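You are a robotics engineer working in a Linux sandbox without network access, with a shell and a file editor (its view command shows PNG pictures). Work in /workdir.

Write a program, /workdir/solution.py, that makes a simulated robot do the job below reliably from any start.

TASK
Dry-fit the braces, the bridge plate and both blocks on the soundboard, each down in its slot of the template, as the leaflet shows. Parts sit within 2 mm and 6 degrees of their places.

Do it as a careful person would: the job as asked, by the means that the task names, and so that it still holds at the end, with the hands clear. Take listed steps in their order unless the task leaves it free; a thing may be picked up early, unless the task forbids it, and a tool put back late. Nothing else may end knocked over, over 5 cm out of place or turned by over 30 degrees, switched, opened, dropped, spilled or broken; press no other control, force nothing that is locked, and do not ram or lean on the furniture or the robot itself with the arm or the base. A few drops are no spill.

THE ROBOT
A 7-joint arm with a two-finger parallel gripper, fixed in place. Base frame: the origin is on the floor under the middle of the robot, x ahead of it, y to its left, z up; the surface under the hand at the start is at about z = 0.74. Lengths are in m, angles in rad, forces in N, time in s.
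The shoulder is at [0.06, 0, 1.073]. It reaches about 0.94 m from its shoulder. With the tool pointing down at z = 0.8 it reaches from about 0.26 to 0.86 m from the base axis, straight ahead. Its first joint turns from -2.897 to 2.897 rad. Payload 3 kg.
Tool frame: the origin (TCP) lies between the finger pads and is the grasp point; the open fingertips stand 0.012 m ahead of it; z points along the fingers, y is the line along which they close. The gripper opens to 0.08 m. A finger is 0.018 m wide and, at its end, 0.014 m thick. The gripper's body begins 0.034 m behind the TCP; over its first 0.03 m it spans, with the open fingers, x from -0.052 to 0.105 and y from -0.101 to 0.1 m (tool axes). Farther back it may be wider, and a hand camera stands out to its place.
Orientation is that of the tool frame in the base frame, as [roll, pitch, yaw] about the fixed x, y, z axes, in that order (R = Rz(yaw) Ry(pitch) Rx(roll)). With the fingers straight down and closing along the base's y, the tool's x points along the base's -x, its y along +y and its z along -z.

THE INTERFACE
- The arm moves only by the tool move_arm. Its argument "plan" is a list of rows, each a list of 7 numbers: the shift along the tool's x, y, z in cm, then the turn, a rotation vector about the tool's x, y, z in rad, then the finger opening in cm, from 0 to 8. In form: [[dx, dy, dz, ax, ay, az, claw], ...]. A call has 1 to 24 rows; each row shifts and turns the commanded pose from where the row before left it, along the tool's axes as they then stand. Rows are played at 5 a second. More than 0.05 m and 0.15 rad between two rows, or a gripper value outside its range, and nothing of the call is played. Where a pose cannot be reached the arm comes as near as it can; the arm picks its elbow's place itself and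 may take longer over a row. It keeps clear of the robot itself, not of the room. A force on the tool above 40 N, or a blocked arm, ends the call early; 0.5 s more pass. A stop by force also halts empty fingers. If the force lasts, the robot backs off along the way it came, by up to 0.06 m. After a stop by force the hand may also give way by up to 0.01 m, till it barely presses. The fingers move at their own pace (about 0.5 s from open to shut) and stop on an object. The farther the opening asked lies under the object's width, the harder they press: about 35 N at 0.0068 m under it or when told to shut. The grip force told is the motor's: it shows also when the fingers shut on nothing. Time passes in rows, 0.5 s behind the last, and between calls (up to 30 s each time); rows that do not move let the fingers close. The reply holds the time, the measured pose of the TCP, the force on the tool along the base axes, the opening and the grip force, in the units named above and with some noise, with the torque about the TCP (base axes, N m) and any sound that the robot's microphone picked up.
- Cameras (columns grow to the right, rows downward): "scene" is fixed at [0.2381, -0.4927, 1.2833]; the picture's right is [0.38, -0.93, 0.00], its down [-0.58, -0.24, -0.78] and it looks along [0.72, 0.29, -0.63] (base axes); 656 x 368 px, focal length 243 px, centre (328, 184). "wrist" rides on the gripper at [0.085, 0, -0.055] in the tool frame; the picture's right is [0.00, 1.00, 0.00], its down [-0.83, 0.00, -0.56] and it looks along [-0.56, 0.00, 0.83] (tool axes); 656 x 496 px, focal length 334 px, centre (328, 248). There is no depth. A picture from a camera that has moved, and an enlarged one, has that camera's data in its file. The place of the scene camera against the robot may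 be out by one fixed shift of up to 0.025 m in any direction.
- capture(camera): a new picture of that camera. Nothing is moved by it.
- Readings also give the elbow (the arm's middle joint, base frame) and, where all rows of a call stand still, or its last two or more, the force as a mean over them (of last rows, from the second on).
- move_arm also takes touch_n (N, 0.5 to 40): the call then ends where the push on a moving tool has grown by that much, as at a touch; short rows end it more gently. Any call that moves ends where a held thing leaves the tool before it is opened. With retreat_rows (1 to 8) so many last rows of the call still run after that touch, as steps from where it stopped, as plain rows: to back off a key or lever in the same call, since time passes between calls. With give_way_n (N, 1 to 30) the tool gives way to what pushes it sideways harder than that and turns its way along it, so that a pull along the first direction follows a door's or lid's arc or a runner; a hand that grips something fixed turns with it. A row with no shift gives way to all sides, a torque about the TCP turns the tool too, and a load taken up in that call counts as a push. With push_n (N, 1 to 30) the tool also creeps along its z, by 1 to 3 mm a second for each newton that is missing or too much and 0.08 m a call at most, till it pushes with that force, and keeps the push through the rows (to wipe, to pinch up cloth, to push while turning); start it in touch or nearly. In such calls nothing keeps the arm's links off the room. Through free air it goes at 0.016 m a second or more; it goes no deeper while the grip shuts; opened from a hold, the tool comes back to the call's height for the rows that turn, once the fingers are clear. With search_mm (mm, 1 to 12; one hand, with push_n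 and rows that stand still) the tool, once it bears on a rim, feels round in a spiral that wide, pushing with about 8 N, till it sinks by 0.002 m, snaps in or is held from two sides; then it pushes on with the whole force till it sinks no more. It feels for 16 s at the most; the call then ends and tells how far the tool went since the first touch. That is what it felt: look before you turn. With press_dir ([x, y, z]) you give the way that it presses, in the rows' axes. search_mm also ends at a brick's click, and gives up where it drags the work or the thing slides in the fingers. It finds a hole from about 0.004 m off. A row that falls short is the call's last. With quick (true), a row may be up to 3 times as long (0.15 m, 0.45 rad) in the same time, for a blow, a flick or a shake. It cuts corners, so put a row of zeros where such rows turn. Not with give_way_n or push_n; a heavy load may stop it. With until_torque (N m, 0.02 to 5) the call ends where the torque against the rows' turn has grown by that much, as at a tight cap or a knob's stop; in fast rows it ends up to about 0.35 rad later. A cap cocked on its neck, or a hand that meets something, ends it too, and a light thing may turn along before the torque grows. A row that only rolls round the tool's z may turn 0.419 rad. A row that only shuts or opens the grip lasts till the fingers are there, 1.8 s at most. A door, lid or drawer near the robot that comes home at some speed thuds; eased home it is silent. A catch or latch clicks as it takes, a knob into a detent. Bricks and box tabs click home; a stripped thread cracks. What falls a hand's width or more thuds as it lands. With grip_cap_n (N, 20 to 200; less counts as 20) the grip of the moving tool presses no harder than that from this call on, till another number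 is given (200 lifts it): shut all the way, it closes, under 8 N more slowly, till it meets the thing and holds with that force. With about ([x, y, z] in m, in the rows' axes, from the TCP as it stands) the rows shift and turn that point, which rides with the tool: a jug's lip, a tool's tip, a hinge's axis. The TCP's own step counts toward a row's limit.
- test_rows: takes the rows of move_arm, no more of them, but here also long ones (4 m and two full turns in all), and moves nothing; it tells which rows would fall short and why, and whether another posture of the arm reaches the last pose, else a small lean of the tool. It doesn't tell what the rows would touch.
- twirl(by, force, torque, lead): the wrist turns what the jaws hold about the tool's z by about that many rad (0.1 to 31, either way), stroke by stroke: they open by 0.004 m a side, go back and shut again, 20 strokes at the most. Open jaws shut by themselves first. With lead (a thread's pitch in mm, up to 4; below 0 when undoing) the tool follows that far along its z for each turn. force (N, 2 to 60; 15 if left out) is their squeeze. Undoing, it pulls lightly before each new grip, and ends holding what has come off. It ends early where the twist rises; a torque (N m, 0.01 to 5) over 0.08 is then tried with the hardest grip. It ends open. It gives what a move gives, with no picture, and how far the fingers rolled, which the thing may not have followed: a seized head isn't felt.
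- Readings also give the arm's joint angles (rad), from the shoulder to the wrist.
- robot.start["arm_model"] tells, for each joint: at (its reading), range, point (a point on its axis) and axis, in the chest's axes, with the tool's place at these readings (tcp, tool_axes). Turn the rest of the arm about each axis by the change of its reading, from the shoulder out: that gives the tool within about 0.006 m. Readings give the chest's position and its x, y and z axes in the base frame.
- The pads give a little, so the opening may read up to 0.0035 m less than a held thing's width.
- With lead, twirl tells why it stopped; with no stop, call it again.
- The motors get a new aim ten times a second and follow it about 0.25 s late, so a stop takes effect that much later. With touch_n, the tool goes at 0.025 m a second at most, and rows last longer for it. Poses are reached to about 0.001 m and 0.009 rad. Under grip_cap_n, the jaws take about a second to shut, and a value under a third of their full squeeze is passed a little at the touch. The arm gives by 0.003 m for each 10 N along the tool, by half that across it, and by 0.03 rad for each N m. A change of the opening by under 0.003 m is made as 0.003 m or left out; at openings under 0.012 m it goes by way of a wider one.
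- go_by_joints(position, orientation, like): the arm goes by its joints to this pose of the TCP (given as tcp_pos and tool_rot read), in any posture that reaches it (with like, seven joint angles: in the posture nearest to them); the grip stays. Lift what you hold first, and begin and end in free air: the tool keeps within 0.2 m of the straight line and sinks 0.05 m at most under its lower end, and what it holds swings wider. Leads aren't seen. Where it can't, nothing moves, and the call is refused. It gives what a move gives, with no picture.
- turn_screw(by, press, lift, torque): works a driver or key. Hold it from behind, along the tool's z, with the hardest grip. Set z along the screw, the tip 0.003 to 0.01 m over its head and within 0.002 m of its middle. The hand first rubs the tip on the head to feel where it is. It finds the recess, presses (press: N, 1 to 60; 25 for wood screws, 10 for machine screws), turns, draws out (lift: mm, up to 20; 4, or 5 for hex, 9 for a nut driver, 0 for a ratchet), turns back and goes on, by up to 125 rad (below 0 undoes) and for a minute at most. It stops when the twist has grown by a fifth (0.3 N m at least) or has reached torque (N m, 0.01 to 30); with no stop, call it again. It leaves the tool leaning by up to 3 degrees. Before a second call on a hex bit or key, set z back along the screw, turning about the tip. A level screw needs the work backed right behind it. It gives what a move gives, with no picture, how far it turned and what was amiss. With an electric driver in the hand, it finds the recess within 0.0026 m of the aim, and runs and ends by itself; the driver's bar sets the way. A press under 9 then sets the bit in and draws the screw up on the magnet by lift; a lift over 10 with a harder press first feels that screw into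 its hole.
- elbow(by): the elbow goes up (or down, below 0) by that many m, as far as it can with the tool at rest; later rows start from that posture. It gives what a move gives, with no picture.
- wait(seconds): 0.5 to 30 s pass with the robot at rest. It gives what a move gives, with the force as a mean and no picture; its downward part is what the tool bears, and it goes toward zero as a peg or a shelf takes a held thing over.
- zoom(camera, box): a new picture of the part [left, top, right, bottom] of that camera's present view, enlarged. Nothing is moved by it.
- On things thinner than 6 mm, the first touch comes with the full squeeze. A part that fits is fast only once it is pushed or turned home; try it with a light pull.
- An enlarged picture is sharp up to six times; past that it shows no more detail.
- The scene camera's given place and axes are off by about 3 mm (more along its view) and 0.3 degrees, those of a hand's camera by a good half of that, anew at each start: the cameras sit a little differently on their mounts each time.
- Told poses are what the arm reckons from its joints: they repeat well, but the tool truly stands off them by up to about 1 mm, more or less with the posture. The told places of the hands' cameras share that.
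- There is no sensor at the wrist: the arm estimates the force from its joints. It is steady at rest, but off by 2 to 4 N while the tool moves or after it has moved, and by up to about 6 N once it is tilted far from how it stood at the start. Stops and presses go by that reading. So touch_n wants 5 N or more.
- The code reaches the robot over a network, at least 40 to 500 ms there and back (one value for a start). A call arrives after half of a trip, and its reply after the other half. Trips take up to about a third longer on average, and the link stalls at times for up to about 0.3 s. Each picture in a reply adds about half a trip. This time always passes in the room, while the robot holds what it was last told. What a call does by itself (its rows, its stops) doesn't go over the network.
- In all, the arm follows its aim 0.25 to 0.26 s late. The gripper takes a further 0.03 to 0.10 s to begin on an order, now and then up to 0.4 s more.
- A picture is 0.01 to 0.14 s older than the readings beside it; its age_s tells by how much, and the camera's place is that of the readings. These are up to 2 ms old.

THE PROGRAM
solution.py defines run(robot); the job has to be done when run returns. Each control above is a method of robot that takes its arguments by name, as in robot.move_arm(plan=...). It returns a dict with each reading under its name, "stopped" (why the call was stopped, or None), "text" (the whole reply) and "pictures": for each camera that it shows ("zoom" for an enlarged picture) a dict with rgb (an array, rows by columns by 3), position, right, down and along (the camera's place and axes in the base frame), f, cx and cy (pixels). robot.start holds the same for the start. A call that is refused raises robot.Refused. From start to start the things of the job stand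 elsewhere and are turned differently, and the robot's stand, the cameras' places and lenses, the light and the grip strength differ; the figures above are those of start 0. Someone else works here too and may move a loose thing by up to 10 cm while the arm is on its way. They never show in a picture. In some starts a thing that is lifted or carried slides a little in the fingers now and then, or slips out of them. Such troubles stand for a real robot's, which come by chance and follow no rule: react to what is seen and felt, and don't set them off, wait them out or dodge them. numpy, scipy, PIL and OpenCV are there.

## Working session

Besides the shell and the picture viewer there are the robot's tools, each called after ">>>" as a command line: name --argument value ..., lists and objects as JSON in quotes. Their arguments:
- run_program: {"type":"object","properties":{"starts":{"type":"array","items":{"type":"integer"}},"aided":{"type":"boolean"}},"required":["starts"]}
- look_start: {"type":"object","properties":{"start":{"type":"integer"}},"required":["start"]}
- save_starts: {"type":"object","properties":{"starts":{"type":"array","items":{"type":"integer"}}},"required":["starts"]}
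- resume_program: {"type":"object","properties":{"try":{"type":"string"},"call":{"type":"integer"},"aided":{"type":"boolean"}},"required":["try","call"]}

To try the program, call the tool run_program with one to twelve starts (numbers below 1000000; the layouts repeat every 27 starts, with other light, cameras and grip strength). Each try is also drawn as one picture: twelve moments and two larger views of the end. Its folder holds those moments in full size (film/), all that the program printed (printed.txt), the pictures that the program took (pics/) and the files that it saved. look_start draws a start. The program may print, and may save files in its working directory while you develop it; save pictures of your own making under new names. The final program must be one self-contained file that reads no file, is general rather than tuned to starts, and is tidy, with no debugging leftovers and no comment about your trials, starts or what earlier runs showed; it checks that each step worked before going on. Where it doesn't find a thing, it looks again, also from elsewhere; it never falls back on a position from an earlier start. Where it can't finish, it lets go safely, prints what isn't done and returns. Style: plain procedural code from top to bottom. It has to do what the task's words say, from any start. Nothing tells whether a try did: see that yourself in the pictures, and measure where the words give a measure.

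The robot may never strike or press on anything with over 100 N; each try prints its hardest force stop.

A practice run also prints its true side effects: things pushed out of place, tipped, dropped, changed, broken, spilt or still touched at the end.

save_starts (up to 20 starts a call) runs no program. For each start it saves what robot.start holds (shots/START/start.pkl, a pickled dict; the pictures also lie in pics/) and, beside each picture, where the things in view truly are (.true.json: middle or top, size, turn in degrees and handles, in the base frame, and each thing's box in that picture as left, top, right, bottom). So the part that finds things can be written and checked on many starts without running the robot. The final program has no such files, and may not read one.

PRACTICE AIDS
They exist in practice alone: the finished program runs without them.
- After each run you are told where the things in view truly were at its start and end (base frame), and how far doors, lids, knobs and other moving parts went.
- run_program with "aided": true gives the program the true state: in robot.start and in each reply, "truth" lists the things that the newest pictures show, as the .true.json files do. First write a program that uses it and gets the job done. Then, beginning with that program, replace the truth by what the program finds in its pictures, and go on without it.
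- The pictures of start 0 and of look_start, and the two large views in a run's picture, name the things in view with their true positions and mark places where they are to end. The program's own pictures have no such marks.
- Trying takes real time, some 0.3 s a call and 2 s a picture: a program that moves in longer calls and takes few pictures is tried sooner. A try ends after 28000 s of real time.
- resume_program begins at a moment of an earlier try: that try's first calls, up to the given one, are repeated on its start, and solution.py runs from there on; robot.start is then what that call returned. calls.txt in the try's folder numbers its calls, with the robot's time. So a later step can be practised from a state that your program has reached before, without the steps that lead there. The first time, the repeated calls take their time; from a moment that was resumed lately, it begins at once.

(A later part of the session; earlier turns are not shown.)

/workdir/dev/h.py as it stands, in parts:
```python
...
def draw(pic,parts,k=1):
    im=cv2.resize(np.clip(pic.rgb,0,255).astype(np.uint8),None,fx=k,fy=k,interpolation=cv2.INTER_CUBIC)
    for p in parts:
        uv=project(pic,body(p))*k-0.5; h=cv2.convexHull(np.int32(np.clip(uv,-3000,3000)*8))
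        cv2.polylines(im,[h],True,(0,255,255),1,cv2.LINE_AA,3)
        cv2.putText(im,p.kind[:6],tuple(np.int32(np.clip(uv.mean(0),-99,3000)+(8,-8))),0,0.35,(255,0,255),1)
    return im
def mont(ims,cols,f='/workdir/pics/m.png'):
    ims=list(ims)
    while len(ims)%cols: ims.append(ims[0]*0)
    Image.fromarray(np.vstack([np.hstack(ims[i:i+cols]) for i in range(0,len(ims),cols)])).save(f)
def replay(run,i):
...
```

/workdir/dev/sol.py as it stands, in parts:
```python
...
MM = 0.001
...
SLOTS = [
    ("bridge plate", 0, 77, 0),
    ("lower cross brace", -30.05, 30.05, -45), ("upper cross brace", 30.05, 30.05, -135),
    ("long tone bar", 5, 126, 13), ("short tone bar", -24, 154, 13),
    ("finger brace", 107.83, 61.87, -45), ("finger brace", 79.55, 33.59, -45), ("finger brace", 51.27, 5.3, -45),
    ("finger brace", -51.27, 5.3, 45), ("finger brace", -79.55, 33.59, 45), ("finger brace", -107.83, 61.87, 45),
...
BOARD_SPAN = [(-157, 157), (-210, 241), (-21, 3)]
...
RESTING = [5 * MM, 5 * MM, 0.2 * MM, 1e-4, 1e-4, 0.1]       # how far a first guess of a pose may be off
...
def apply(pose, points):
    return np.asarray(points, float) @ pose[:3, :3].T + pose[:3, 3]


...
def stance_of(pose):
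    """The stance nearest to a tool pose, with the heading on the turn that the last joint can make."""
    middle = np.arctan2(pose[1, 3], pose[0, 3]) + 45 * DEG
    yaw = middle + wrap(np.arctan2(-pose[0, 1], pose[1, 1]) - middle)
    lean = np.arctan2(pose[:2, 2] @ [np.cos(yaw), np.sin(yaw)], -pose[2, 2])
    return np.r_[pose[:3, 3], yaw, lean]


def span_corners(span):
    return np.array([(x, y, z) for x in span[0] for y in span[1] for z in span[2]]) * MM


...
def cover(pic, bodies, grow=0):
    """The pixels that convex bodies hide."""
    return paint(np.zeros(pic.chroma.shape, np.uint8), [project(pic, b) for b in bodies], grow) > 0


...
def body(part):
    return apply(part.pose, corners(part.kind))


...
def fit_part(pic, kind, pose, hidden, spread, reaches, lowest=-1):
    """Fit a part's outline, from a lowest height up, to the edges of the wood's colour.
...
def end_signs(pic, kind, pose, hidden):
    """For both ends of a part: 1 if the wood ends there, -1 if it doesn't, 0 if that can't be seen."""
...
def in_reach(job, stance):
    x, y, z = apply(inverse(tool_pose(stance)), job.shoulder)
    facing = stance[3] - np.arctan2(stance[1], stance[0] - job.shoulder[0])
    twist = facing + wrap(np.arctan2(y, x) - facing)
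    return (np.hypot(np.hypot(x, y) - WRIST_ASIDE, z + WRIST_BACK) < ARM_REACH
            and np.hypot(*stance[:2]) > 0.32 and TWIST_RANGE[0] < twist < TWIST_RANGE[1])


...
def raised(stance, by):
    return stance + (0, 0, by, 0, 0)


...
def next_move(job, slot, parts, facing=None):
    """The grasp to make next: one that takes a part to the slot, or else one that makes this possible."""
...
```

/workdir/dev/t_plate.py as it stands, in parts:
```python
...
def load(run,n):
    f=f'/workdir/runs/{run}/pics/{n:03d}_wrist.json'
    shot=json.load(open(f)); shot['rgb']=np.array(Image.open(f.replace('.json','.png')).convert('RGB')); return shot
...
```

```bash
cd /workdir; cat src/e_move.py src/f_cal.py src/g_plan.py
```

```text
# ---------------------------------------------------------------- room for the hand

def box(pose, span):
    """A box as its middle's pose and its half sizes."""
    span = np.array(span) * MM
    return pose @ frame(span.mean(1)), (span[:, 1] - span[:, 0]) / 2


def part_box(kind, pose):
    length, width, height = SIZES[kind]
    return box(pose, [(-length / 2, length / 2), (-width / 2, width / 2), (0, height)])


def hand_boxes(opening):
    half = opening / MM / 2
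    fingers = [[(-x, x), sorted((side * (half + inner), side * (half + outer))), heights]
               for x, inner, outer, heights in ((9.5, 0, 14, (-7, 12)), (12, 4, 27, (-34, -7))) for side in (-1, 1)]
    return [box(np.eye(4), span) for span in fingers + HAND_SPANS]


def fixed_boxes(job):
    leaflet = job.board @ frame((LEAFLET_FOOT, 0, -BOARD), (0, LEAFLET_LEAN, 0))
    bench = [(-900, 500), (-1200, 700), (-90, -BOARD / MM)]
    boxes = [box(job.board, span) for span in [bench, BOARD_SPAN] + FURNITURE] + [box(leaflet, LEAFLET_SPAN)]
    return boxes if job.riser is None else boxes + [box(job.riser, RISER_SPAN)]


def gaps(tools, riders, obstacles):
    """The gap between each obstacle and the boxes that ride on the tool, for each tool pose."""
    mine = (np.array(tools)[:, None] @ np.array([b[0] for b in riders]))[:, :, None]
    relative = inverse(np.array([b[0] for b in obstacles])) @ mine
    turn, shift = relative[..., :3, :3], relative[..., :3, 3]
    own, other = np.array([b[1] for b in riders])[:, None], np.array([b[1] for b in obstacles])
    base, columns = np.eye(3), np.moveaxis(turn, -1, 0)
    widest = np.full(shift.shape[:-1], -np.inf)
    for axis in [*base, *columns, *(np.cross(b, c) for b in base for c in columns)]:
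        axis = np.broadcast_to(axis, shift.shape)
        norm = np.linalg.norm(axis, axis=-1)
        room = (abs((axis * shift).sum(-1)) - (abs(axis) * other).sum(-1)
                - (abs(np.einsum("...i,...ij->...j", axis, turn)) * own).sum(-1))
        widest = np.maximum(widest, np.where(norm > 0.05, room / np.maximum(norm, 0.05), -np.inf))
    return widest.min(1)


def in_reach(job, stance):
    x, y, z = apply(inverse(tool_pose(stance)), job.shoulder)
    facing = stance[3] - np.arctan2(stance[1], stance[0] - job.shoulder[0])
    twist = facing + wrap(np.arctan2(y, x) - facing)
    return (np.hypot(np.hypot(x, y) - WRIST_ASIDE, z + WRIST_BACK) < ARM_REACH
            and np.hypot(*stance[:2]) > 0.32 and TWIST_RANGE[0] < twist < TWIST_RANGE[1])


# ---------------------------------------------------------------- moving

def note(job, reply):
    job.tool = frame(reply["tcp_pos"], Rotation.from_euler("xyz", reply["tool_rot"]).as_rotvec())
    job.opening = reply["opening"]


def between(start, waypoints, step, turn_step):
    """Stances along straight lines through the waypoints."""
    stances = []
    for goal in waypoints:
        count = max(1, np.linalg.norm(goal[:3] - start[:3]) / step, np.linalg.norm(goal[3:] - start[3:]) / turn_step)
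        stances.extend(np.linspace(start, goal, int(np.ceil(count - 1e-6)) + 1)[1:])
        start = goal
    return stances


def move(job, waypoints, step=35 * MM, **options):
    """Move through the waypoints. Tells whether the hand got to the end without a stop."""
    stances = between(job.stance, waypoints, step, 0.13)
    for first in range(0, len(stances), 24):
        poses = [job.aim] + [tool_pose(s) for s in stances[first:first + 24]]
        shifts = [inverse(a) @ b for a, b in zip(poses, poses[1:])]
        rows = [[*map(float, s[:3, 3] * 100), *map(float, Rotation.from_matrix(s[:3, :3]).as_rotvec()), job.claw * 100]
                for s in shifts]
        reply = job.robot.move_arm(plan=rows, **options)
        note(job, reply)
        lag = inverse(poses[-1]) @ job.tool
        turn = Rotation.from_matrix(lag[:3, :3]).as_rotvec()
        if reply["stopped"] or np.linalg.norm(lag[:3, 3]) > 6 * MM or np.linalg.norm(turn) > 0.05:
            job.aim, job.stance = job.tool, stance_of(job.tool)
            return False
        # The rows are relative, so the aim is kept from drifting away from the readings.
        job.aim, job.stance = poses[-1] @ frame(0.2 * lag[:3, 3], 0.2 * turn), stances[first:first + 24][-1]
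    return True


def raised(stance, by):
    return stance + (0, 0, by, 0, 0)


def set_claw(job, opening):
    job.claw = float(opening)
    move(job, [job.stance])


def travel(job, goal):
    """Go up, across and down to a stance, by the lowest way that is clear for the hand and what it holds."""
    riders = hand_boxes(max(job.opening, job.claw))
    if job.held:
        riders.append(part_box(job.held.kind, job.grip))
    obstacles = fixed_boxes(job) + [part_box(p.kind, p.pose) for p in job.parts if p is not job.held]
    start, best = job.stance, (-np.inf, None)
    for rise in (0, 15, 30, 50, 80, 120, 170):
        for inward in (0, 0.1, 0.2):
            ends = np.array([start, goal])
            ends[:, 2] = max(start[2], goal[2]) + rise * MM
            way = [ends[0], ends.mean(0) - (inward, 0, 0, 0, 0), ends[1]]
            stances = [ends[0]] + between(ends[0], way[1:], 20 * MM, 0.1)
            room = gaps([tool_pose(s) for s in stances], riders, obstacles).min()
            over_bench = not job.held or apply(inverse(job.board), way[1][:3])[0] > PARKING[0][0] * MM
            usable = over_bench and all(in_reach(job, s) for s in stances[1:])
            best = max(best, (room - (not usable), way), key=lambda b: b[0])
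            if best[0] > 10 * MM:
                return move(job, best[1] + [goal])
    return best[0] > 0 and move(job, best[1] + [goal])


def view_stance(point, distance, yaw, tilt):
    """The stance from which the camera looks at a point, along a heading and tilted up from straight down."""
    stance = np.r_[0, 0, 0, yaw, tilt - CAMERA_TILT]
    along = np.array([np.sin(tilt) * np.cos(yaw), np.sin(tilt) * np.sin(yaw), -np.cos(tilt)])
    stance[:3] = point - distance * along - apply(tool_pose(stance), CAMERA_AT)
    return stance_of(tool_pose(stance))


def look_at(job, point, distance, yaw, tilt):
    """A picture of a point, taken from as near to the wanted view as the arm reaches."""
    job.claw = 0.08
    for turn, extra in [(t, e) for t in (0, 0.5, -0.5, 1, -1, 2, -2) for e in (0, 0.2, 0.4)]:
        stance = view_stance(point, distance, yaw + turn, tilt + extra)
        if in_reach(job, stance) and travel(job, stance):
            break
    return snap(job)


# ---------------------------------------------------------------- getting ready

def find_board(job):
    """Find the template: in the first picture, or else from high above other places."""
    pic = develop(job, job.robot.start["pictures"]["wrist"])
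    for y in (0, -0.25, 0.25, None):
        board, score = match_soundboard(pic, np.array([0.6, 0, 0.74 + BOARD]), 0.35, np.arange(60) * 6 * DEG, 6 * MM)
        board, score = match_soundboard(pic, board[:3, 3], 0.02, heading(board) + np.arange(-5, 6) * DEG, 2 * MM)
        board, count = fit_template(pic, board, ~pic.free, [5 * MM] * 3 + [0.005, 0.005, 0.02], [3 * MM, 2 * MM, MM, MM])
        if score > 0.6 and count > 300:
            job.board = frame(board[:3, 3], (0, 0, heading(board)))
            return True
        if y is not None:
            move(job, [view_stance(np.array([0.6, y, 0.74]), 0.4, 0, 0.4)])
            pic = snap(job)
    return False


def calibrate(job):
    """Feel the template's height, then find the camera's mounting error and the light's colour."""
    spot = np.r_[apply(job.board, (0, 35 * MM, TEMPLATE + TIP)), heading(job.board), 0]
    job.claw = 0
    if not (travel(job, raised(spot, 30 * MM)) and move(job, [raised(spot, 10 * MM)], 5 * MM, touch_n=6)):
        return False
    if move(job, [raised(spot, -12 * MM)], MM, touch_n=5):
        return False
    note(job, job.robot.wait(seconds=0.5))
    job.board[2, 3] = job.tool[2, 3] - TIP - TEMPLATE
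    move(job, [raised(job.stance, 40 * MM)])

    views, bench = [], []
    around = np.array([(x, y, -BOARD) for x in np.arange(-0.35, 0.15, 0.01) for y in np.arange(-0.5, 0.5, 0.01)
                       if x < -0.19 or abs(y) > 0.28])
    for yaw in (90, 0, -90):
        pic = look_at(job, job.board[:3, 3], 0.2, heading(job.board) + yaw * DEG, CAMERA_TILT)
        board, count = fit_template(pic, job.board, ~pic.free, [5 * MM] * 3 + [0.01] * 3, [4 * MM, 3 * MM, 2 * MM, MM, MM])
        if count > 300:
            views.append((pic.told, inverse(pic.camera) @ board))
        pixels = project(pic, apply(job.board, around))
        bench.extend(sample(pic.rgb, pixels)[sample(pic.free, pixels) > 0.99])
    if len(views) < 2:
        return False
    marks = np.array([(x, y, 0) for x in (-0.06, 0.06) for y in (-0.06, 0.06)])

    def misfit(x):
        places = apply(job.board @ frame((*x[6:8], 0), (0, 0, x[8])), marks)
        errors = [apply(told @ frame(x[:3], x[3:6]) @ seen, marks) - places for told, seen in views]
        return np.r_[np.ravel(errors) / (0.5 * MM), x[:3] / (3 * MM), x[3:6] / 0.004]

    x = least_squares(misfit, np.zeros(9)).x
    job.mount, job.board = frame(x[:3], x[3:6]), job.board @ frame((*x[6:8], 0), (0, 0, x[8]))
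    job.white = np.float32(1 / np.median(bench / (np.mean(bench, 1, keepdims=True) + 1e-3), 0))
    return True


def new_job(robot):
    job = SimpleNamespace(robot=robot, mount=np.eye(4), white=np.ones(3, np.float32), parts=[], held=None, grip=None,
                          board=None, riser=None, claw=0.08)
    note(job, robot.start)
    job.aim, job.stance = job.tool, stance_of(job.tool)
    job.shoulder = np.add(robot.start["chest position"], robot.start["arm_model"]["point"][1])
    return job


# ---------------------------------------------------------------- choosing grasps

def grasps(part, on_rest):
    """The ways to grip a part. In each, hold is the tool's pose in the frame of the part once it is squeezed
    (which turns it by skew), and fits tells whether it can go into its slot like that."""
    length, width, height = SIZES[part.kind]
    block, plate, ready = "block" in part.kind, part.kind == "bridge plate", not part.stray and LYING not in part.kind
    most = 42 if plate else 19 if block else length / 2 - 0.7 * min(45, 0.255 * length)
    offsets = np.linspace(-most, most, 5 if block else 2 * int(min(most / 3, 12)) + 1)
    places = [(s, yaw, width) for s in offsets for yaw in (0, 180)] + [(0, yaw, length) for yaw in (90, -90) if length < 70]
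    skews = np.array((0, -12, 12, -24, 24) if plate else (0, -20, 20, -40, 40) if length < 50 else (0,)) * DEG
    for (s, yaw, held), lean, skew, spare in product(places, LEANS, skews, (8, 4.5) if on_rest else (8,)):
        steep, endways, slope = abs(lean) < 0.2, held != width, 9 * abs(np.sin(lean))
        if plate:
            heights = [tips for tips in [-0.3] * int(steep) + [-3, -6] * on_rest if not skew or tips + 2 * slope < 1.5]
        elif block:
            heights = [max(2, height - 28)]
        else:
            heights = [] if endways and skew else [1.5 if endways else 4.8 if steep and ready else 2]
        for tips in heights:
            hold = tool_pose(np.r_[s * MM, 0, (tips + slope) * MM, yaw * DEG, lean]) @ frame((0, 0, -TIP))
            squeezed = part.pose @ frame((hold[0, 3], 0, 0), (0, 0, skew)) @ frame((-hold[0, 3], 0, 0))
            yield SimpleNamespace(
                part=part, hold=hold, squeezed=squeezed, stance=stance_of(squeezed @ hold), width=held * MM, goal=None,
                opening=(held / np.cos(skew) + 19 * abs(np.tan(skew)) + spare) * MM,
                fits=ready and steep and (block or not endways) and not (plate and (skew or tips < -1)),
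                cost=abs(lean) / 0.15 + abs(skew) / 0.12 + abs(s) / (0.25 * length) + 2 * endways + min(tips, 0) / 6 + 8 - spare)


def hand_gaps(job, stances, opening, part):
    """How near the hand comes to the fixed things and to each other part, in each stance."""
    tools, riders = [tool_pose(s) for s in stances], hand_boxes(opening)
    bench, board, *others = fixed_boxes(job)
    tips, rest = riders[:2], riders[2:]
    fixed = gaps(tools, rest, [bench, board] + others).min(1)
    beside_board = part.pose[2, 3] < job.board[2, 3] - 5 * MM
    fixed = np.minimum(fixed, gaps(tools, tips, others + [board] * bool(beside_board)).min(1))
    near = [p for p in job.parts if p is not part and np.linalg.norm(p.pose[:2, 3] - part.pose[:2, 3]) < 0.35]
    return fixed, gaps(tools, riders, [part_box(p.kind, p.pose) for p in near] + [bench])[:, :-1], near


def squeeze_cost(gap):
    return np.where(gap > 1.5 * MM, np.maximum(0, 7 * MM - gap) / MM, np.inf)


def pick_options(job, part):
    """All grasps of a part that the arm reaches, with their costs and the parts that are in their way."""
    on_rest = job.riser is None and bool(part.pose[2, 3] - job.board[2, 3] + BOARD > RISER - 2 * MM) and not part.stray
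    options = [o for o in grasps(part, on_rest) if in_reach(job, o.stance) and in_reach(job, raised(o.stance, HOVER))]
    for opening in {o.opening for o in options}:
        group = [o for o in options if o.opening == opening]
        fixed, loose, near = hand_gaps(job, [o.stance for o in group], opening, part)
        for option, to_fixed, to_loose in zip(group, fixed, loose):
            option.blockers = [p for p, gap in zip(near, to_loose) if gap <= 1.5 * MM]
            option.cost += squeeze_cost(min([to_fixed, *to_loose[to_loose > 1.5 * MM]]))
    return sorted((o for o in options if np.isfinite(o.cost)), key=lambda o: o.cost)


def slot_goals(job, slot):
    """The poses that a slot's part may end in."""
    pose = job.board @ slot_pose(slot)
    one_way = slot[0] == "bridge plate" or "cross" in slot[0]
    return [pose] if one_way else [pose, pose @ frame(turn=(0, 0, np.pi))]


def plan_fitting(job, options, slot):
    """Give each grasp the goal to which it can take its part straight away, if any, and add the cost of that."""
    extra = np.full(len(options), np.inf)
    for goal in slot_goals(job, slot):
        stances = [stance_of(goal @ option.hold) for option in options]
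        usable = [i for i, stance in enumerate(stances) if options[i].fits and in_reach(job, stance)
                  and apply(inverse(options[i].hold), corners(slot[0]))[:, 0].max() < IN_VIEW]
        for width in {options[i].width for i in usable}:
            group = [i for i in usable if options[i].width == width][:80]
            ghost = Part(slot[0], goal)
            fixed, loose, _ = hand_gaps(job, [stances[i] for i in group], width + 6 * MM, ghost)
            for i, gap in zip(group, np.column_stack([fixed, loose]).min(1)):
                cost = squeeze_cost(gap + MM) + abs(stances[i][3] - options[i].stance[3]) / 3
                if cost < extra[i]:
                    extra[i], options[i].goal = cost, goal
    for option, cost in zip(options, extra):
        option.cost += cost if option.goal is not None else 30 if slot[0] == "bridge plate" else 12


def plan_parking(job, option):
    """A free place on the bench for a part, where it is easy to take and in nothing's way."""
    kind = option.part.kind
    obstacles = fixed_boxes(job)[1:] + [part_box(p.kind, p.pose) for p in job.parts if p is not option.part]
    places = []
    low, high = np.array(PARKING).T * MM
    for x in np.arange(low[0], high[0], 0.03):
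        for y in np.arange(low[1], high[1], 0.04):
            for turn in (0, np.pi / 2, np.pi):
                pose = frame((x, y, -BOARD), (0, 0, turn))
                shape, pose = apply(pose, corners(kind))[:, :2], job.board @ pose
                stance = stance_of(pose @ option.hold)
                if np.all((shape > low) & (shape < high)) and in_reach(job, stance) and np.hypot(*pose[:2, 3]) < 0.75:
                    places.append(pose)
    if not places:
        return None
    room = gaps(places, [part_box(kind, np.eye(4))], obstacles).min(1)
    hand = gaps([p @ option.hold for p in places], hand_boxes(option.opening), obstacles).min(1)
    wanted = 0.04 + SIZES[kind][2] * MM
    away = [np.linalg.norm(p[:2, 3] - option.part.pose[:2, 3]) for p in places]
    turned = [abs(stance_of(p @ option.hold)[3] - option.stance[3]) for p in places]
    score = np.minimum(room, wanted) - 0.02 * np.array(away) - 0.004 * np.array(turned) - (hand < 10 * MM)
    return places[np.argmax(score)] if score.max() > 0 else None
```

```bash
cd /workdir; cat src/h_hand.py src/i_job.py; cat dev/x_debug.py dev/x_resume.py dev/build.py dev/lg.sh
```

```text
# ---------------------------------------------------------------- picking and placing

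def holding(job, width):
    return -4 * MM < job.opening - width < 3 * MM


def touch_down(job, stance, past, force=8):
    """Go down to a stance and a little past it, till something is touched. Gives the height left over."""
    move(job, [raised(stance, -past)], MM, touch_n=force)
    left = job.tool[2, 3] - stance[2]
    move(job, [raised(stance, left + MM)])
    return left


def pick(job, option):
    """Go down from above a part, grip it and lift it."""
    part, stance = option.part, option.stance
    job.claw = float(option.opening)
    if move(job, [raised(stance, 20 * MM)], 10 * MM, touch_n=8):
        move(job, [stance], 2 * MM, touch_n=8)
    if job.tool[2, 3] < stance[2] + 3 * MM:
        set_claw(job, 0)
        if not option.fits and option.width / 2 < job.opening < option.opening - 4 * MM:
            option.width = job.opening
        if holding(job, option.width):
            job.held, job.grip = part, inverse(job.tool) @ option.squeezed
            if part.kind == "bridge plate" and job.riser is None and not part.stray:
                job.riser = part.pose
            return move(job, [raised(stance, 25 * MM)], 8 * MM) and holding(job, option.width)
    return False


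def let_go(job, width):
    """Open the fingers a little and rise straight up."""
    if job.held:
        job.held.pose = job.tool @ job.grip
    job.held = None
    set_claw(job, min(0.08, max(width, job.opening) + 6 * MM))
    move(job, [raised(job.stance, 45 * MM)], 10 * MM)


def locate_held(job, pic):
    """Measure how the part lies in the fingers. Tells whether it still lies as it was gripped."""
    kind, expected = job.held.kind, job.tool @ job.grip
    hidden = cover(pic, [body(p) for p in job.parts if p is not job.held], 1)
    pose, share, agree = fit_part(pic, kind, expected, hidden, IN_HAND, [4 * MM, 2 * MM, MM, MM])
    debug("held", inverse(expected) @ pose, share, agree, end_signs(pic, kind, pose, hidden))
    job.grip = inverse(job.tool) @ pose
    ends = "block" in kind or end_signs(pic, kind, pose, hidden).min() >= 0
    return agree > 0.7 and ends and np.linalg.norm(pose[:3, 3] - expected[:3, 3]) < 3 * MM


def seen_board(job, pic):
    """The board's pose as this picture shows it."""
    bodies = [apply(job.tool @ job.grip, corners(p.kind)) if p is job.held else body(p) for p in job.parts]
    hidden = cover(pic, bodies, 1)
    board, count = fit_template(pic, job.board, hidden, [MM] * 3 + [0.002] * 3, [2.5 * MM, 1.5 * MM, MM])
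    debug("board", inverse(job.board) @ board, count)
    return board


def insert(job, option):
    """Bring the held part over its slot, aim it by sight and lower it till it bears on the soundboard."""
    part, in_board = option.part, inverse(job.board) @ option.goal
    for allowed in (5 * MM if part.kind == "bridge plate" else 1.8 * MM, 5 * MM):
        if not (travel(job, raised(stance_of(option.goal @ inverse(job.grip)), 19 * MM)) and holding(job, option.width)):
            return False
        pic = snap(job)
        if not locate_held(job, pic):
            return False
        goal = seen_board(job, pic) @ in_board
        stance = stance_of(goal @ inverse(job.grip))
        move(job, [raised(stance, 16 * MM)], 1.5 * MM)
        left = touch_down(job, stance, 3 * MM)
        debug("down", inverse(goal) @ job.tool @ job.grip, left / MM)
        if left < allowed and holding(job, option.width):
            let_go(job, option.width)
            part.pose = option.goal
            return True
    return False


def park(job, option):
    """Set the held part down on a free place of the bench."""
    part, place = option.part, plan_parking(job, option)
    if place is None or not holding(job, option.width):
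        return False
    stance = stance_of(place @ inverse(job.grip))
    if not (travel(job, raised(stance, 15 * MM)) and holding(job, option.width)):
        return False
    touch_down(job, stance, 10 * MM)
    held = holding(job, option.width)
    let_go(job, option.width)
    part.pose, part.stray = place, False
    return held


def give_up_hold(job, option):
    """Free the hand after a failed step: whatever it still holds is first lowered till it rests."""
    if job.held and job.opening > 3 * MM and not park(job, option) and job.held and job.opening > 3 * MM:
        touch_down(job, job.stance, job.stance[2] - job.board[2, 3] + BOARD)
    let_go(job, option.width)


def sits_in_slot(job, pic, part):
    """Whether a picture shows a part down in its slot; None if it shows too little of it."""
    goal = seen_board(job, pic) @ inverse(job.board) @ part.pose
    hidden = cover(pic, [body(p) for p in job.parts if p is not part], 1)
    pose, share, agree = fit_part(pic, part.kind, goal, hidden, RESTING, [6 * MM, 4 * MM, 2 * MM, MM], 2.5 * MM)
    off = np.linalg.norm(apply(pose, corners(part.kind)) - apply(goal, corners(part.kind)), axis=1).max()
    debug("seated", inverse(goal) @ pose, off / MM, share, agree)
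    return None if share < 0.3 else bool(agree > 0.6 and off < 2.5 * MM)


def roll_up(job, part):
    """Stand a lying brace up: the shut fingers press on it near its underside and draw it over that edge.

    Tells whether there was room for that.
    """
    _, width, height = np.array(SIZES[part.kind]) * MM
    onward = np.r_[part.pose[:3, 1] * 20 * MM, 0, 0]
    for way in (1, -1):
        edge = part.pose @ tool_pose(np.r_[0, width / 2 - 2.5 * MM, height, way * 90 * DEG, way * 12 * DEG])
        stance = stance_of(edge @ frame((-way * 9 * MM, 0, -TIP)))
        fixed, loose, _ = hand_gaps(job, [stance, stance + onward], 0, part)
        others = fixed_boxes(job)[1:] + [part_box(p.kind, p.pose) for p in job.parts if p is not part]
        room = min(fixed.min(), loose.min(initial=1), gaps([part.pose], [part_box(part.kind, np.eye(4))], others).min() - 25 * MM)
        job.claw = 0
        if room > 3 * MM and in_reach(job, stance) and travel(job, raised(stance, 8 * MM)):
            move(job, [raised(stance, -3 * MM)], 0.5 * MM, touch_n=5)
            pressed = raised(stance, job.tool[2, 3] - stance[2] - MM)
            move(job, [pressed, pressed + onward], MM)
            move(job, [raised(job.stance, 45 * MM)], 10 * MM)
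            return True
    return False


# ---------------------------------------------------------------- the job

def candidates(job, kind):
    """The loose parts that are, or may be, of a kind."""
    return [p for p in job.parts if p.slot is None and p.kind in (kind, family(kind))]


def missing(job):
    """The kinds of which fewer parts are known than the template takes."""
    found, wanted = [family(p.kind) for p in job.parts], [family(slot[0]) for slot in SLOTS]
    return [kind for kind in dict.fromkeys(wanted) if found.count(kind) < wanted.count(kind)]


def survey_view(job, view):
    x, y, distance, yaw, tilt = view
    point = apply(job.board, (x * MM, y * MM, -BOARD))
    return look_at(job, point, distance * MM, heading(job.board) + yaw * DEG, tilt * DEG)


def survey(job):
    """Look over the bench, from one place after another, till every part is known."""
    for view in SURVEY:
        if missing(job):
            update_parts(job, survey_view(job, view))


def read_notch(job, part):
    """Look at a cross brace from the side to tell which of the two it is and where its notch lies."""
    across = wrap(2 * heading(part.pose) + np.pi - 90 * DEG) / 2 + 45 * DEG
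    for yaw, tilt in ((across, 35), (across, 48), (across + np.pi, 40)):
        pic = look_at(job, part.pose[:3, 3], 0.22, yaw, tilt * DEG)
        update_parts(job, pic)
        for other in candidates(job, "cross brace"):
            sight = apply(inverse(other.pose), pic.camera[:3, 3])
            found = notch_side(pic, other) if other.seen is pic and abs(sight[1]) > 0.4 * sight[2] else None
            if found:
                other.kind, other.pose = found[0], other.pose @ frame(turn=(0, 0, np.pi * (found[1] < 0)))
        if part.kind != "cross brace" or part not in job.parts:
            return


def first_grasp(job, options, waiting):
    """The best of these grasps or, if parts are in its way, the first grasp that clears them away."""
    tried = []
    for option in sorted(options, key=lambda o: o.cost + 14 * len(o.blockers)):
        if not option.blockers:
            return option
        if len(waiting) < 2 and option.blockers not in tried and not any(p.slot or p in waiting for p in option.blockers):
            tried.append(option.blockers)
            clearing = [first_grasp(job, pick_options(job, p), waiting + [option.part]) for p in option.blockers]
            if all(clearing):
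                return min(clearing, key=lambda o: o.cost)
    return None


def find_stray(job, kind, spot):
    """Look for a part that may lie anywhere and any way round: first about a spot, then all over."""
    close, best = max(0.17, SIZES[kind][0] * MM), (None, 0.3)
    for view in [None] + BOARD_VIEWS[:1] + SURVEY:
        pic = survey_view(job, view) if view else look_at(job, spot, 0.28, np.arctan2(spot[1], spot[0]), 0)
        known = list(job.parts)
        update_parts(job, pic)
        # What seems to be the part is looked at again, from straight above.
        job.parts = [p for p in job.parts if p in known or p.kind != kind]
        for middle, *_ in stray_patches(job, pic, kind, spot)[:3]:
            found = fit_stray(job, look_at(job, middle, close, np.arctan2(middle[1], middle[0]), 0), kind, middle)
            best = max(best, found, key=lambda f: f[1])
            if best[1] > 0.6:
                return best[0]
        if view and best[0]:
            break
    return best[0]


def recover(job, kind, spot):
    """Find a part that isn't where it should be and see to it that it stands on the bench again."""
    for _ in range(8):
        part = find_stray(job, kind, spot)
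        if part is None:
            debug("not found")
            return
        debug("found", part.kind, inverse(job.board) @ part.pose, part.stray)
        job.parts.append(part)
        if not part.stray and LYING not in part.kind:
            return
        if part.stray or not roll_up(job, part):
            option = first_grasp(job, pick_options(job, part), [])
            if option:
                job.claw = float(option.opening)
                if not (travel(job, raised(option.stance, HOVER)) and pick(job, option) and park(job, option)):
                    give_up_hold(job, option)
        spot = part.pose[:3, 3]
        job.parts.remove(part)


def next_move(job, slot, parts, facing=None):
    """The grasp to make next: one that takes a part to the slot, or else one that makes this possible."""
    options = [option for part in parts for option in pick_options(job, part)]
    plan_fitting(job, options, slot)
    for option in options:
        option.cost += 5 * (facing is not None and abs(option.stance[3] - facing) > 1)
    return first_grasp(job, options, [])


def approach(job, slot, option):
    """Go above the part that is to be gripped, check it by sight and settle the grasp. None if it isn't there."""
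    for _ in range(4):
        part, above = option.part, raised(option.stance, HOVER)
        job.claw = float(option.opening)
        if not travel(job, above):
            return option, False
        pic = snap(job)
        update_parts(job, pic)
        if part.seen is not pic:
            debug("not confirmed")
            return option, False
        better = next_move(job, slot, [part] if part.kind == slot[0] else candidates(job, slot[0]), above[3])
        if better is None:
            return option, False
        option, change = better, raised(better.stance, HOVER) - above
        if option.part is part and np.linalg.norm(change[3:]) < 0.45:
            return option, np.linalg.norm(change[:3]) < 15 * MM or travel(job, above + change)
        debug("replanned")
    return option, False


def fill(job, slot):
    """Put the right part into a slot. Tells whether it sits there."""
    for _ in range(ATTEMPTS):
        survey(job)
        for kind in missing(job):
            if kind == family(slot[0]):
                recover(job, kind, job.board[:3, 3])
        for part in candidates(job, "cross brace")[:1] * ("cross" in slot[0]):
            read_notch(job, part)
        option = next_move(job, slot, [p for p in job.parts if p.slot is None and p.kind == slot[0]])
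        if option is None:
            debug("no plan")
            return False
        debug("plan", option.part.kind, option.hold, option.cost, option.goal is not None)
        option, ready = approach(job, slot, option)
        part = option.part
        if ready and pick(job, option) and (park if option.goal is None else insert)(job, option):
            if option.goal is None:
                continue
            set_claw(job, 0.07)
            if sits_in_slot(job, snap(job), part) is not False:
                part.slot = slot
                return True
        elif ready:
            debug("TROUBLE", job.opening / MM)
            give_up_hold(job, option)
        job.parts = [p for p in job.parts if p is not part]
        if family(part.kind) in missing(job):
            recover(job, family(part.kind), part.pose[:3, 3])
    return False


def run(robot):
    job = new_job(robot)
    if not (find_board(job) and calibrate(job)):
        print("Nothing is fitted: the template was not found.")
        return
    for slot in SLOTS:
        debug("slot", slot)
        if not fill(job, slot):
            debug("FAILED")
    debug("slot", ("end",))
    for view in BOARD_VIEWS:
        pic = survey_view(job, view)
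        for part in job.parts:
            if part.slot:
                debug(part.kind)
                sits_in_slot(job, pic, part)


def debug(*items):
    out = []
    for it in items:
        if isinstance(it, np.ndarray) and it.shape == (4, 4):
            out.append("[%s | %s]" % (" ".join("%.1f" % v for v in it[:3, 3] * 1000), " ".join("%.1f" % v for v in Rotation.from_matrix(it[:3, :3]).as_rotvec() / DEG)))
        elif isinstance(it, float):
            out.append("%.2f" % it)
        else:
            out.append(str(it))
    _out(" ".join(out))


import pickle, copy, time, traceback
_t0 = time.time()
_snap, _log, _calls, _file, _truth = snap, [], [0], [], [None]
def _out(text):
    if _file:
        _file[0].write(text + "\n"); _file[0].flush()
    else:
        print(text)
def snap(job):
    pic = _snap(job)
    _log.append(dict(call=_calls[0], told=pic.told, tool=job.tool, opening=job.opening, mount=job.mount, white=job.white, board=job.board, riser=job.riser, grip=job.grip, truth=_truth[0],
                     aim=job.aim, stance=job.stance, claw=job.claw,
                     parts=[{**{k: v for k, v in vars(p).items() if k != "seen"}, "held": p is job.held} for p in job.parts]))
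    pickle.dump(_log, open("log.pkl", "wb"))
    _out("  pic %d" % (len(_log) - 1))
    return pic


class _Proxy:
    def __init__(self, robot):
        self._robot = robot
    def __getattr__(self, name):
        what = getattr(self._robot, name)
        if name in ("start", "Refused"):
            return what
        def call(**kw):
            if _calls[0] > 750 or time.time() - _t0 > 2400:
                raise RuntimeError("dev limit")
            r = what(**kw)
            _calls[0] += 1
            if name != "capture":
                extra = {k: v for k, v in kw.items() if k != "plan"}
                _out("    #%d t=%.1f %s %d %s -> %s op=%.1f g=%.0f F=%s q=%s e=%s %s %s" % (_calls[0], r["t"], name[:4], len(kw.get("plan", [])), extra or "", np.round(np.array(r["tcp_pos"]) * 1000, 1), r["opening"] * 1000, r["grip_force"], np.round(r["force"], 0), np.round(r["joint angles"], 1), np.int32(np.array(r["elbow"]) * 100), "STOP " + r["stopped"][:75] if r["stopped"] else "",
                     " ".join("SOUND " + l for l in r["text"].splitlines() if "sound" in l.lower() or "heard" in l.lower())))
                if r["stopped"] and "as much as was asked" not in r["stopped"]:
                    _out("STOP<%s>" % r["stopped"][15:60])
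            else:
                _truth[0] = r.get("truth")
            return r
        return call

_run = run
def run(robot):
    _file.append(open("log.txt", "w"))
    t = time.process_time()
    try:
        _run(_Proxy(robot))
    except Exception:
        _out("CRASH " + traceback.format_exc())
        print("CRASH")
    _out("cpu %.0f s" % (time.process_time() - t))

def restore(robot, run, i):
    L = pickle.load(open(f"/workdir/runs/{run}/log.pkl", "rb"))[i]
    _file.append(open("log.txt", "w"))
    job = SimpleNamespace(**L)
    job.robot = _Proxy(robot)
    job.parts = [Part(**{k: v for k, v in p.items() if k != "held"}) for p in L["parts"]]
    job.held = next((p for p, q in zip(job.parts, L["parts"]) if q["held"]), None)
    job.shoulder = np.array([0.06, 0, 1.073])
    job.joints = np.zeros(7); job.calls = 0; job.spent = 0
    return job
import glob,sys
src=''.join(open(f).read() for f in sorted(glob.glob('/workdir/src/[a-y]_*.py')))
open('/workdir/dev/sol.py','w').write(src+open('/workdir/dev/x_debug.py').read())
if len(sys.argv)>1:
    extra=''.join(open(f).read() for f in sys.argv[1:] if f!='-')
    open('/workdir/solution.py','w').write(src+extra)
print(len(src.splitlines()),'lines')
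    grep -v '^    #' runs/$1/log.txt | grep -v '^board' | grep -v '  stray' | sed 's/^  pic /p/' | tr '\n' ' ' | sed 's/slot (/\n(/g' | sed 's/-0\.0\b/0/g; s/\b0\.0\b/0/g' | cut -c1-${2:-420};
    echo
```

View /workdir/start0/pics/000_wrist.png

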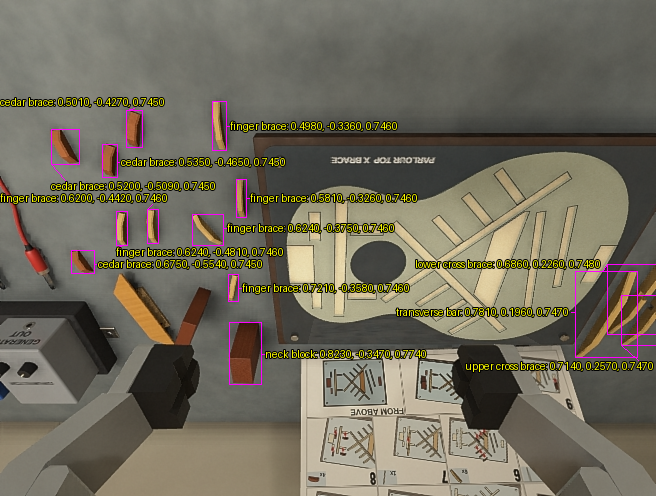

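```bash
cd /workdir; ls runs | tail -20; cat dev/h.py; cat dev/x_exp.py; ls runs/022_start0; du -sh runs; df -h . | tail -1
```

```text
015_start3
015_start5
016_start0
017_start0
018_start0
019_start5
020_start13
020_start3
020_start5
021_start13
022_start0
022_start1
022_start13
022_start20
022_start4
022_start9
023_start20
024_start4
025_start1
026_start1
from sol import *
import pickle,time,json,glob
from PIL import Image
np.set_printoptions(precision=1,suppress=True,linewidth=200)
def truth(s):
    T=[]
    for f in glob.glob(f'/workdir/shots/{s%27}/pics/*.true.json')+glob.glob(f'/workdir/runs/01[12]_start{s%27}/pics/*.true.json'):
        for t in json.load(open(f))['things']:
            m=np.array(t['centre'])
            if not any(np.linalg.norm(m-u[1])<0.005 for u in T): T.append((t['name'],m,t['yaw']))
    return T
def draw(pic,parts,k=1):
    im=cv2.resize(np.clip(pic.rgb,0,255).astype(np.uint8),None,fx=k,fy=k,interpolation=cv2.INTER_CUBIC)
    for p in parts:
        uv=project(pic,body(p))*k-0.5; h=cv2.convexHull(np.int32(np.clip(uv,-3000,3000)*8))
        cv2.polylines(im,[h],True,(0,255,255),1,cv2.LINE_AA,3)
        cv2.putText(im,p.kind[:6],tuple(np.int32(np.clip(uv.mean(0),-99,3000)+(8,-8))),0,0.35,(255,0,255),1)
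    return im
def mont(ims,cols,f='/workdir/pics/m.png'):
    ims=list(ims)
    while len(ims)%cols: ims.append(ims[0]*0)
    Image.fromarray(np.vstack([np.hstack(ims[i:i+cols]) for i in range(0,len(ims),cols)])).save(f)
def replay(run,i):
    run=glob.glob(f'/workdir/runs/{run}')[0]
    L=pickle.load(open(run+'/log.pkl','rb'))[i]
    for f in sorted(glob.glob(run+'/pics/*_wrist.json'))[1:][i:]:
        shot=json.load(open(f))
        if np.linalg.norm(np.array(shot['position'])-L['told'][:3,3])<1.5e-4: break
    shot['rgb']=np.array(Image.open(f.replace('.json','.png')).convert('RGB'))
    job=SimpleNamespace(**L); job.parts=[Part(**{k:v for k,v in p.items() if k!='held'}) for p in L['parts']]
    job.held=next((p for p,q in zip(job.parts,L['parts']) if q['held']),None); job.shoulder=np.array([0.06,0,1.073])
    return job,develop(job,shot)

def run(robot):
    job = restore(robot, "022_start1", 30)
    part = job.held; goal0 = job.board @ slot_pose(SLOTS[4])
    if abs(wrap(heading(goal0) - heading(job.tool @ job.grip))) > 1: goal0 = goal0 @ frame(turn=(0, 0, np.pi))
    pic = snap(job); locate_held(job, pic)
    goal = seen_board(job, pic) @ inverse(job.board) @ goal0
    def tr():
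        snap(job); t = [t for t in _truth[0] if t["name"] == "short tone bar"][0]; return t["centre"], t["foot_top_z"], t["tilt"]
    for mode, dx, dy in [(m, x, y) for x, y in [(0,0),(0.8,1),(-3.5,-1),(-1.5,1.5)] for m in ("push", "wig", "search")]:
        aim = goal @ frame((dx*MM, dy*MM, 0))
        stance = stance_of(aim @ inverse(job.grip))
        move(job, [raised(stance, 9*MM)], 3*MM)
        move(job, [raised(stance, 5*MM)], MM)
        move(job, [raised(stance, -2*MM)], MM, touch_n=8)
        z0 = (job.tool[2, 3] - stance[2]) / MM
        if mode == "push":
            move(job, [raised(stance, -5*MM)], 0.5*MM)
        elif mode == "wig":
            move(job, [stance_of(aim @ frame(np.array(p) * MM) @ inverse(job.grip)) for p in [(0,0,-2),(3,0,-3),(0,2,-3),(-3,0,-3),(0,-2,-3),(3,0,-3),(0,0,-3)]], 1.3*MM)
        else:
            r = job.robot.move_arm(plan=[[0,0,0,0,0,0,0]]*3, push_n=12, search_mm=3); note(job, r); job.aim, job.stance = job.tool, stance_of(job.tool)
            debug("   ", r["stopped"], r["text"].splitlines()[-4:-2])
        r = job.robot.wait(seconds=0.5); note(job, r)
        debug("EXP", mode, dx, dy, z0, inverse(goal) @ job.tool @ job.grip, np.round(r["force"], 0), tr())
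        move(job, [raised(stance, 8*MM)], 3*MM)
calls.txt
film
film.png
log.pkl
log.txt
pics
printed.txt
solution.py
792M	runs
/dev/vda        252G  2.3G   79G   3% /
```

```bash
cd /workdir; python3 dev/build.py dev/x_debug.py; dev/lg.sh 022_start0 700 | head -5; dev/lg.sh 022_start13 900 | head -6; tail -3 runs/022_start1/log.txt; grep '^    #' runs/022_start1/log.txt | tail -1; python3 - <<'E'
import pickle
s=pickle.load(open('/workdir/shots/0/start.pkl','rb'))
import numpy as np
np.set_printoptions(precision=3,suppress=True)
for k,v in s['arm_model'].items(): print(k,np.array(v))
E
```

```text
1194 lines
p0 p1 p2 
('bridge plate', 0, 77, 0) p3 p4 plan bridge plate [-46.2 0 9.0 | 169.1 0 61.6] 34.67 False p5 p6 p7 p8 found bridge plate [97.5 -410.2 -8.0 | 0 0 13.9] False plan bridge plate [-46.2 0 9.0 | 169.1 0 61.6] 34.67 False p9 p10 found bridge plate [97.6 -410.2 -8.0 | 0 0 13.9] False plan bridge plate [-46.2 0 9.0 | 169.1 0 61.6] 34.67 False p11 p12 found bridge plate [97.5 -410.3 -8.0 | 0 0 13.9] False plan bridge plate [-46.2 0 9.0 | 169.1 0 61.6] 34.67 False p13 p14 found bridge plate [97.5 -410.3 -8.0 | 0 0 13.9] False plan bridge plate [-46.2 0 9.0 | 169.1 0 61.6] 34.67 False p15 p16 found bridge plate [97.5 -410.2 -8.0 | 0 0 13.9] False plan bridge plate [-46.2 0 9.0 | 169.1 0 61.6] 34.67 F
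('lower cross brace', -30.05, 30.05, -45) p25 plan lower cross brace [-48.0 0 16.8 | 0 180.0 0] 5.37 True p26 p27 held [-0.1 -0.3 0 | 0 0 0.1] 0.67 1.00 [1 0] down [-0.4 0.1 0.3 | 0 0.1 0.2] -0.07 p28 seated [-0.4 0 0.1 | 0 0 0.1] 0.50 0.95 1.00 
('upper cross brace', 30.05, 30.05, -135) plan upper cross brace [0 0 16.8 | 0 180.0 0] 12.00 False p29 plan upper cross brace [64.0 0 16.8 | -180.0 0 0] 1.79 True p30 p31 held [1.2 -0.9 0 | 0 0 0.1] 0.62 1.00 [0 1] down [-0.1 0.4 0.6 | 0 0 -0.3] -0.05 p32 seated [0.5 0 0.1 | 0 0 -0.2] 0.63 0.89 1.00 
('long tone bar', 5, 126, 13) plan long tone bar [-4.4 0 16.8 | 0 180.0 0] 0.15 True p33 p34 held [0.4 0.3 0 | 0 0 0.3] 0.76 0.96 [1 1] down [-0.2 0.3 1.9 | 0.2 0 0] 0.74 p35 seated [-0.5 0.2 0.1 | 0 0 0] 0.59 0.96 1.00 
p0 p1 p2 
('bridge plate', 0, 77, 0) p3 p4 plan tail block [-22.3 0 54.0 | 0 164.0 0] 3.17 False p5 plan bridge plate [-46.9 0 8.6 | 0 156.0 0] 36.39 False p6 plan bridge plate [0 0 11.7 | 0 180.0 0] -0.05 True p7 p8 held [0.3 0.9 0 | 0 0 0] 0.85 1.00 [1 1] down [0 -0.5 3.7 | 0 0 -0.1] 2.76 p9 seated [0 0 -0.1 | 0 0 -0.2] 0.28 0.71 1.00 
('lower cross brace', -30.05, 30.05, -45) p10 plan lower cross brace [-94.3 0 17.9 | 0 -172.0 0] 7.92 True p11 not confirmed p12 p13 found cross brace [203.9 278.5 -21.0 | 0 0 4.1] False p14 no plan FAILED 
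('upper cross brace', 30.05, 30.05, -135) plan upper cross brace [48.0 0 16.8 | -180.0 0 0] 1.55 True p15 p16 held [-0.8 0.8 0 | 0 0 0.1] 0.70 1.00 [0 1] down [-0.2 -0.1 0.3 | -0.3 -0.2 0] -0.29 p17 seated [0.3 -0.1 0.1 | 0 0 0.1] 0.36 0.96 1.00 
('long tone bar', 5, 126, 13) plan long tone bar [-4.4 0 16.8 | 0 180.0 0] 0.17 True p18 p19 held [-0.1 -0.3 0 | 0 0 0] 0.77 1.00 [1 1] down [0.4 0.2 -0.4 | 0 0 0.4] -0.41 p20 seated [0.2 -0.1 0.1 | 0 0 0] 0.27 0.97 1.00 
('short tone bar', -24, 154, 13) plan short tone bar [0 0 16.8 | 0 180.0 0] 0.03 True p21 p22 held [0.2 -0.7 0 | 0 0 0.1] 0.64 1.00 [1 1] down [0.2 0.1 0.2 | -0.2 -0.1 0.1] -0.63 p23 seated [-0.3 -0.1 0 | 0 0 0.1] 0.32 0.95 1.00 
board [0.1 -0.5 0.1 | 0.0 -0.0 0.0] 28
seated [0.2 -0.3 -0.0 | -0.0 0.0 0.2] 0.39 0.59 1.00
cpu 151 s
    #532 t=1294.1 move 8  -> [670.8 -94.6 874. ] op=79.9 g=0 F=[ 1.  1. -1.]  
at [ 0.475 -0.264 -0.911  2.302 -0.244  1.018 -0.29 ]
range [[-2.862  2.862]
 [-1.728  1.728]
 [-2.862  2.862]
 [ 0.105  3.037]
 [-2.862  2.862]
 [-0.576  3.124]
 [-3.648  2.077]]
point [[ 0.06   0.     0.   ]
 [ 0.06   0.     0.   ]
 [-0.013 -0.038  0.305]
 [ 0.06  -0.073  0.318]
 [ 0.408 -0.198  0.185]
 [ 0.408 -0.198  0.185]
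 [ 0.492 -0.223  0.078]]
axis [[ 0.     0.     1.   ]
 [-0.457  0.889  0.   ]
 [-0.232 -0.119  0.965]
 [ 0.398  0.894  0.206]
 [ 0.816 -0.242 -0.525]
 [ 0.285  0.959  0.001]
 [ 0.     0.001 -1.   ]]
slides [False False False False False False False]
tcp [ 0.492 -0.222 -0.022]
tool_axes [[-1.    -0.     0.   ]
 [-0.     1.     0.001]
 [ 0.     0.001 -1.   ]]
```

```bash
cd /workdir/dev; cat > /tmp/a.py <<'E'
from h import *
ims=[]
for i in (10,11,13,14):
    job,pic=replay('022_start13',i); ims.append(draw(pic,job.parts))
mont(ims,2)
job,pic=replay('022_start13',14)
p=[p for p in job.parts if p.kind=='cross brace'][0]
others = [body(q) for q in job.parts if q is not p]
hidden = cover(pic, [apply(job.board, span_corners(BOARD_SPAN))] + others, 2)
pose,share,agree=fit_part(pic,p.kind,p.pose,hidden,RESTING,[4*MM,2*MM,1.5*MM]); print(share,agree,end_signs(pic,p.kind,pose,hidden))
job,pic=replay('022_start0',4)
job.stance=stance_of(job.tool)
o=next_move(job,SLOTS[0],[p for p in job.parts if p.kind=='bridge plate'])
print(job.stance*[1000,1000,1000,57.3,57.3],o.stance*[1000,1000,1000,57.3,57.3])
for r in (0,.02,.055,.08,.12,.2): print(r,in_reach(job,raised(o.stance,r)))
E
python3 /tmp/a.py 2>&1 || PYTHONPATH=. python3 /tmp/a.py
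```

```text
Traceback (most recent call last):
  File "/tmp/a.py", line 1, in <module>
    from h import *
ModuleNotFoundError: No module named 'h'Traceback (most recent call last):
  File "/tmp/a.py", line 1, in <module>
    from h import *
  File "/workdir/dev/h.py", line 1, in <module>
    from sol import *
  File "/workdir/dev/sol.py", line 12, in <module>
    import cv2
ModuleNotFoundError: No module named 'cv2'
```

View /workdir/pics/m.png

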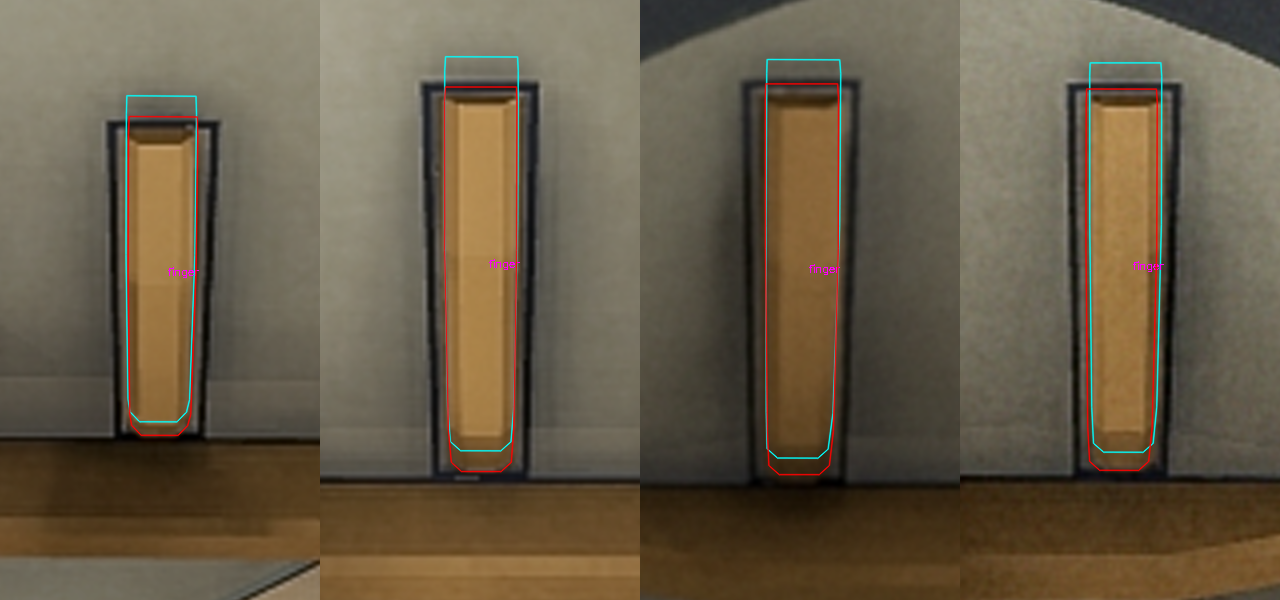

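```bash
cd /workdir/dev; cp /tmp/a.py a.py; python3 a.py
```

```text
1.0 0.9901477832512315 [1 1]
[663.1 266.5 980.9  90.2  -9.2] [ 718.4 -506.4  762.5 -165.9  -40. ]
0 True
0.02 True
0.055 True
0.08 False
0.12 False
0.2 False
```

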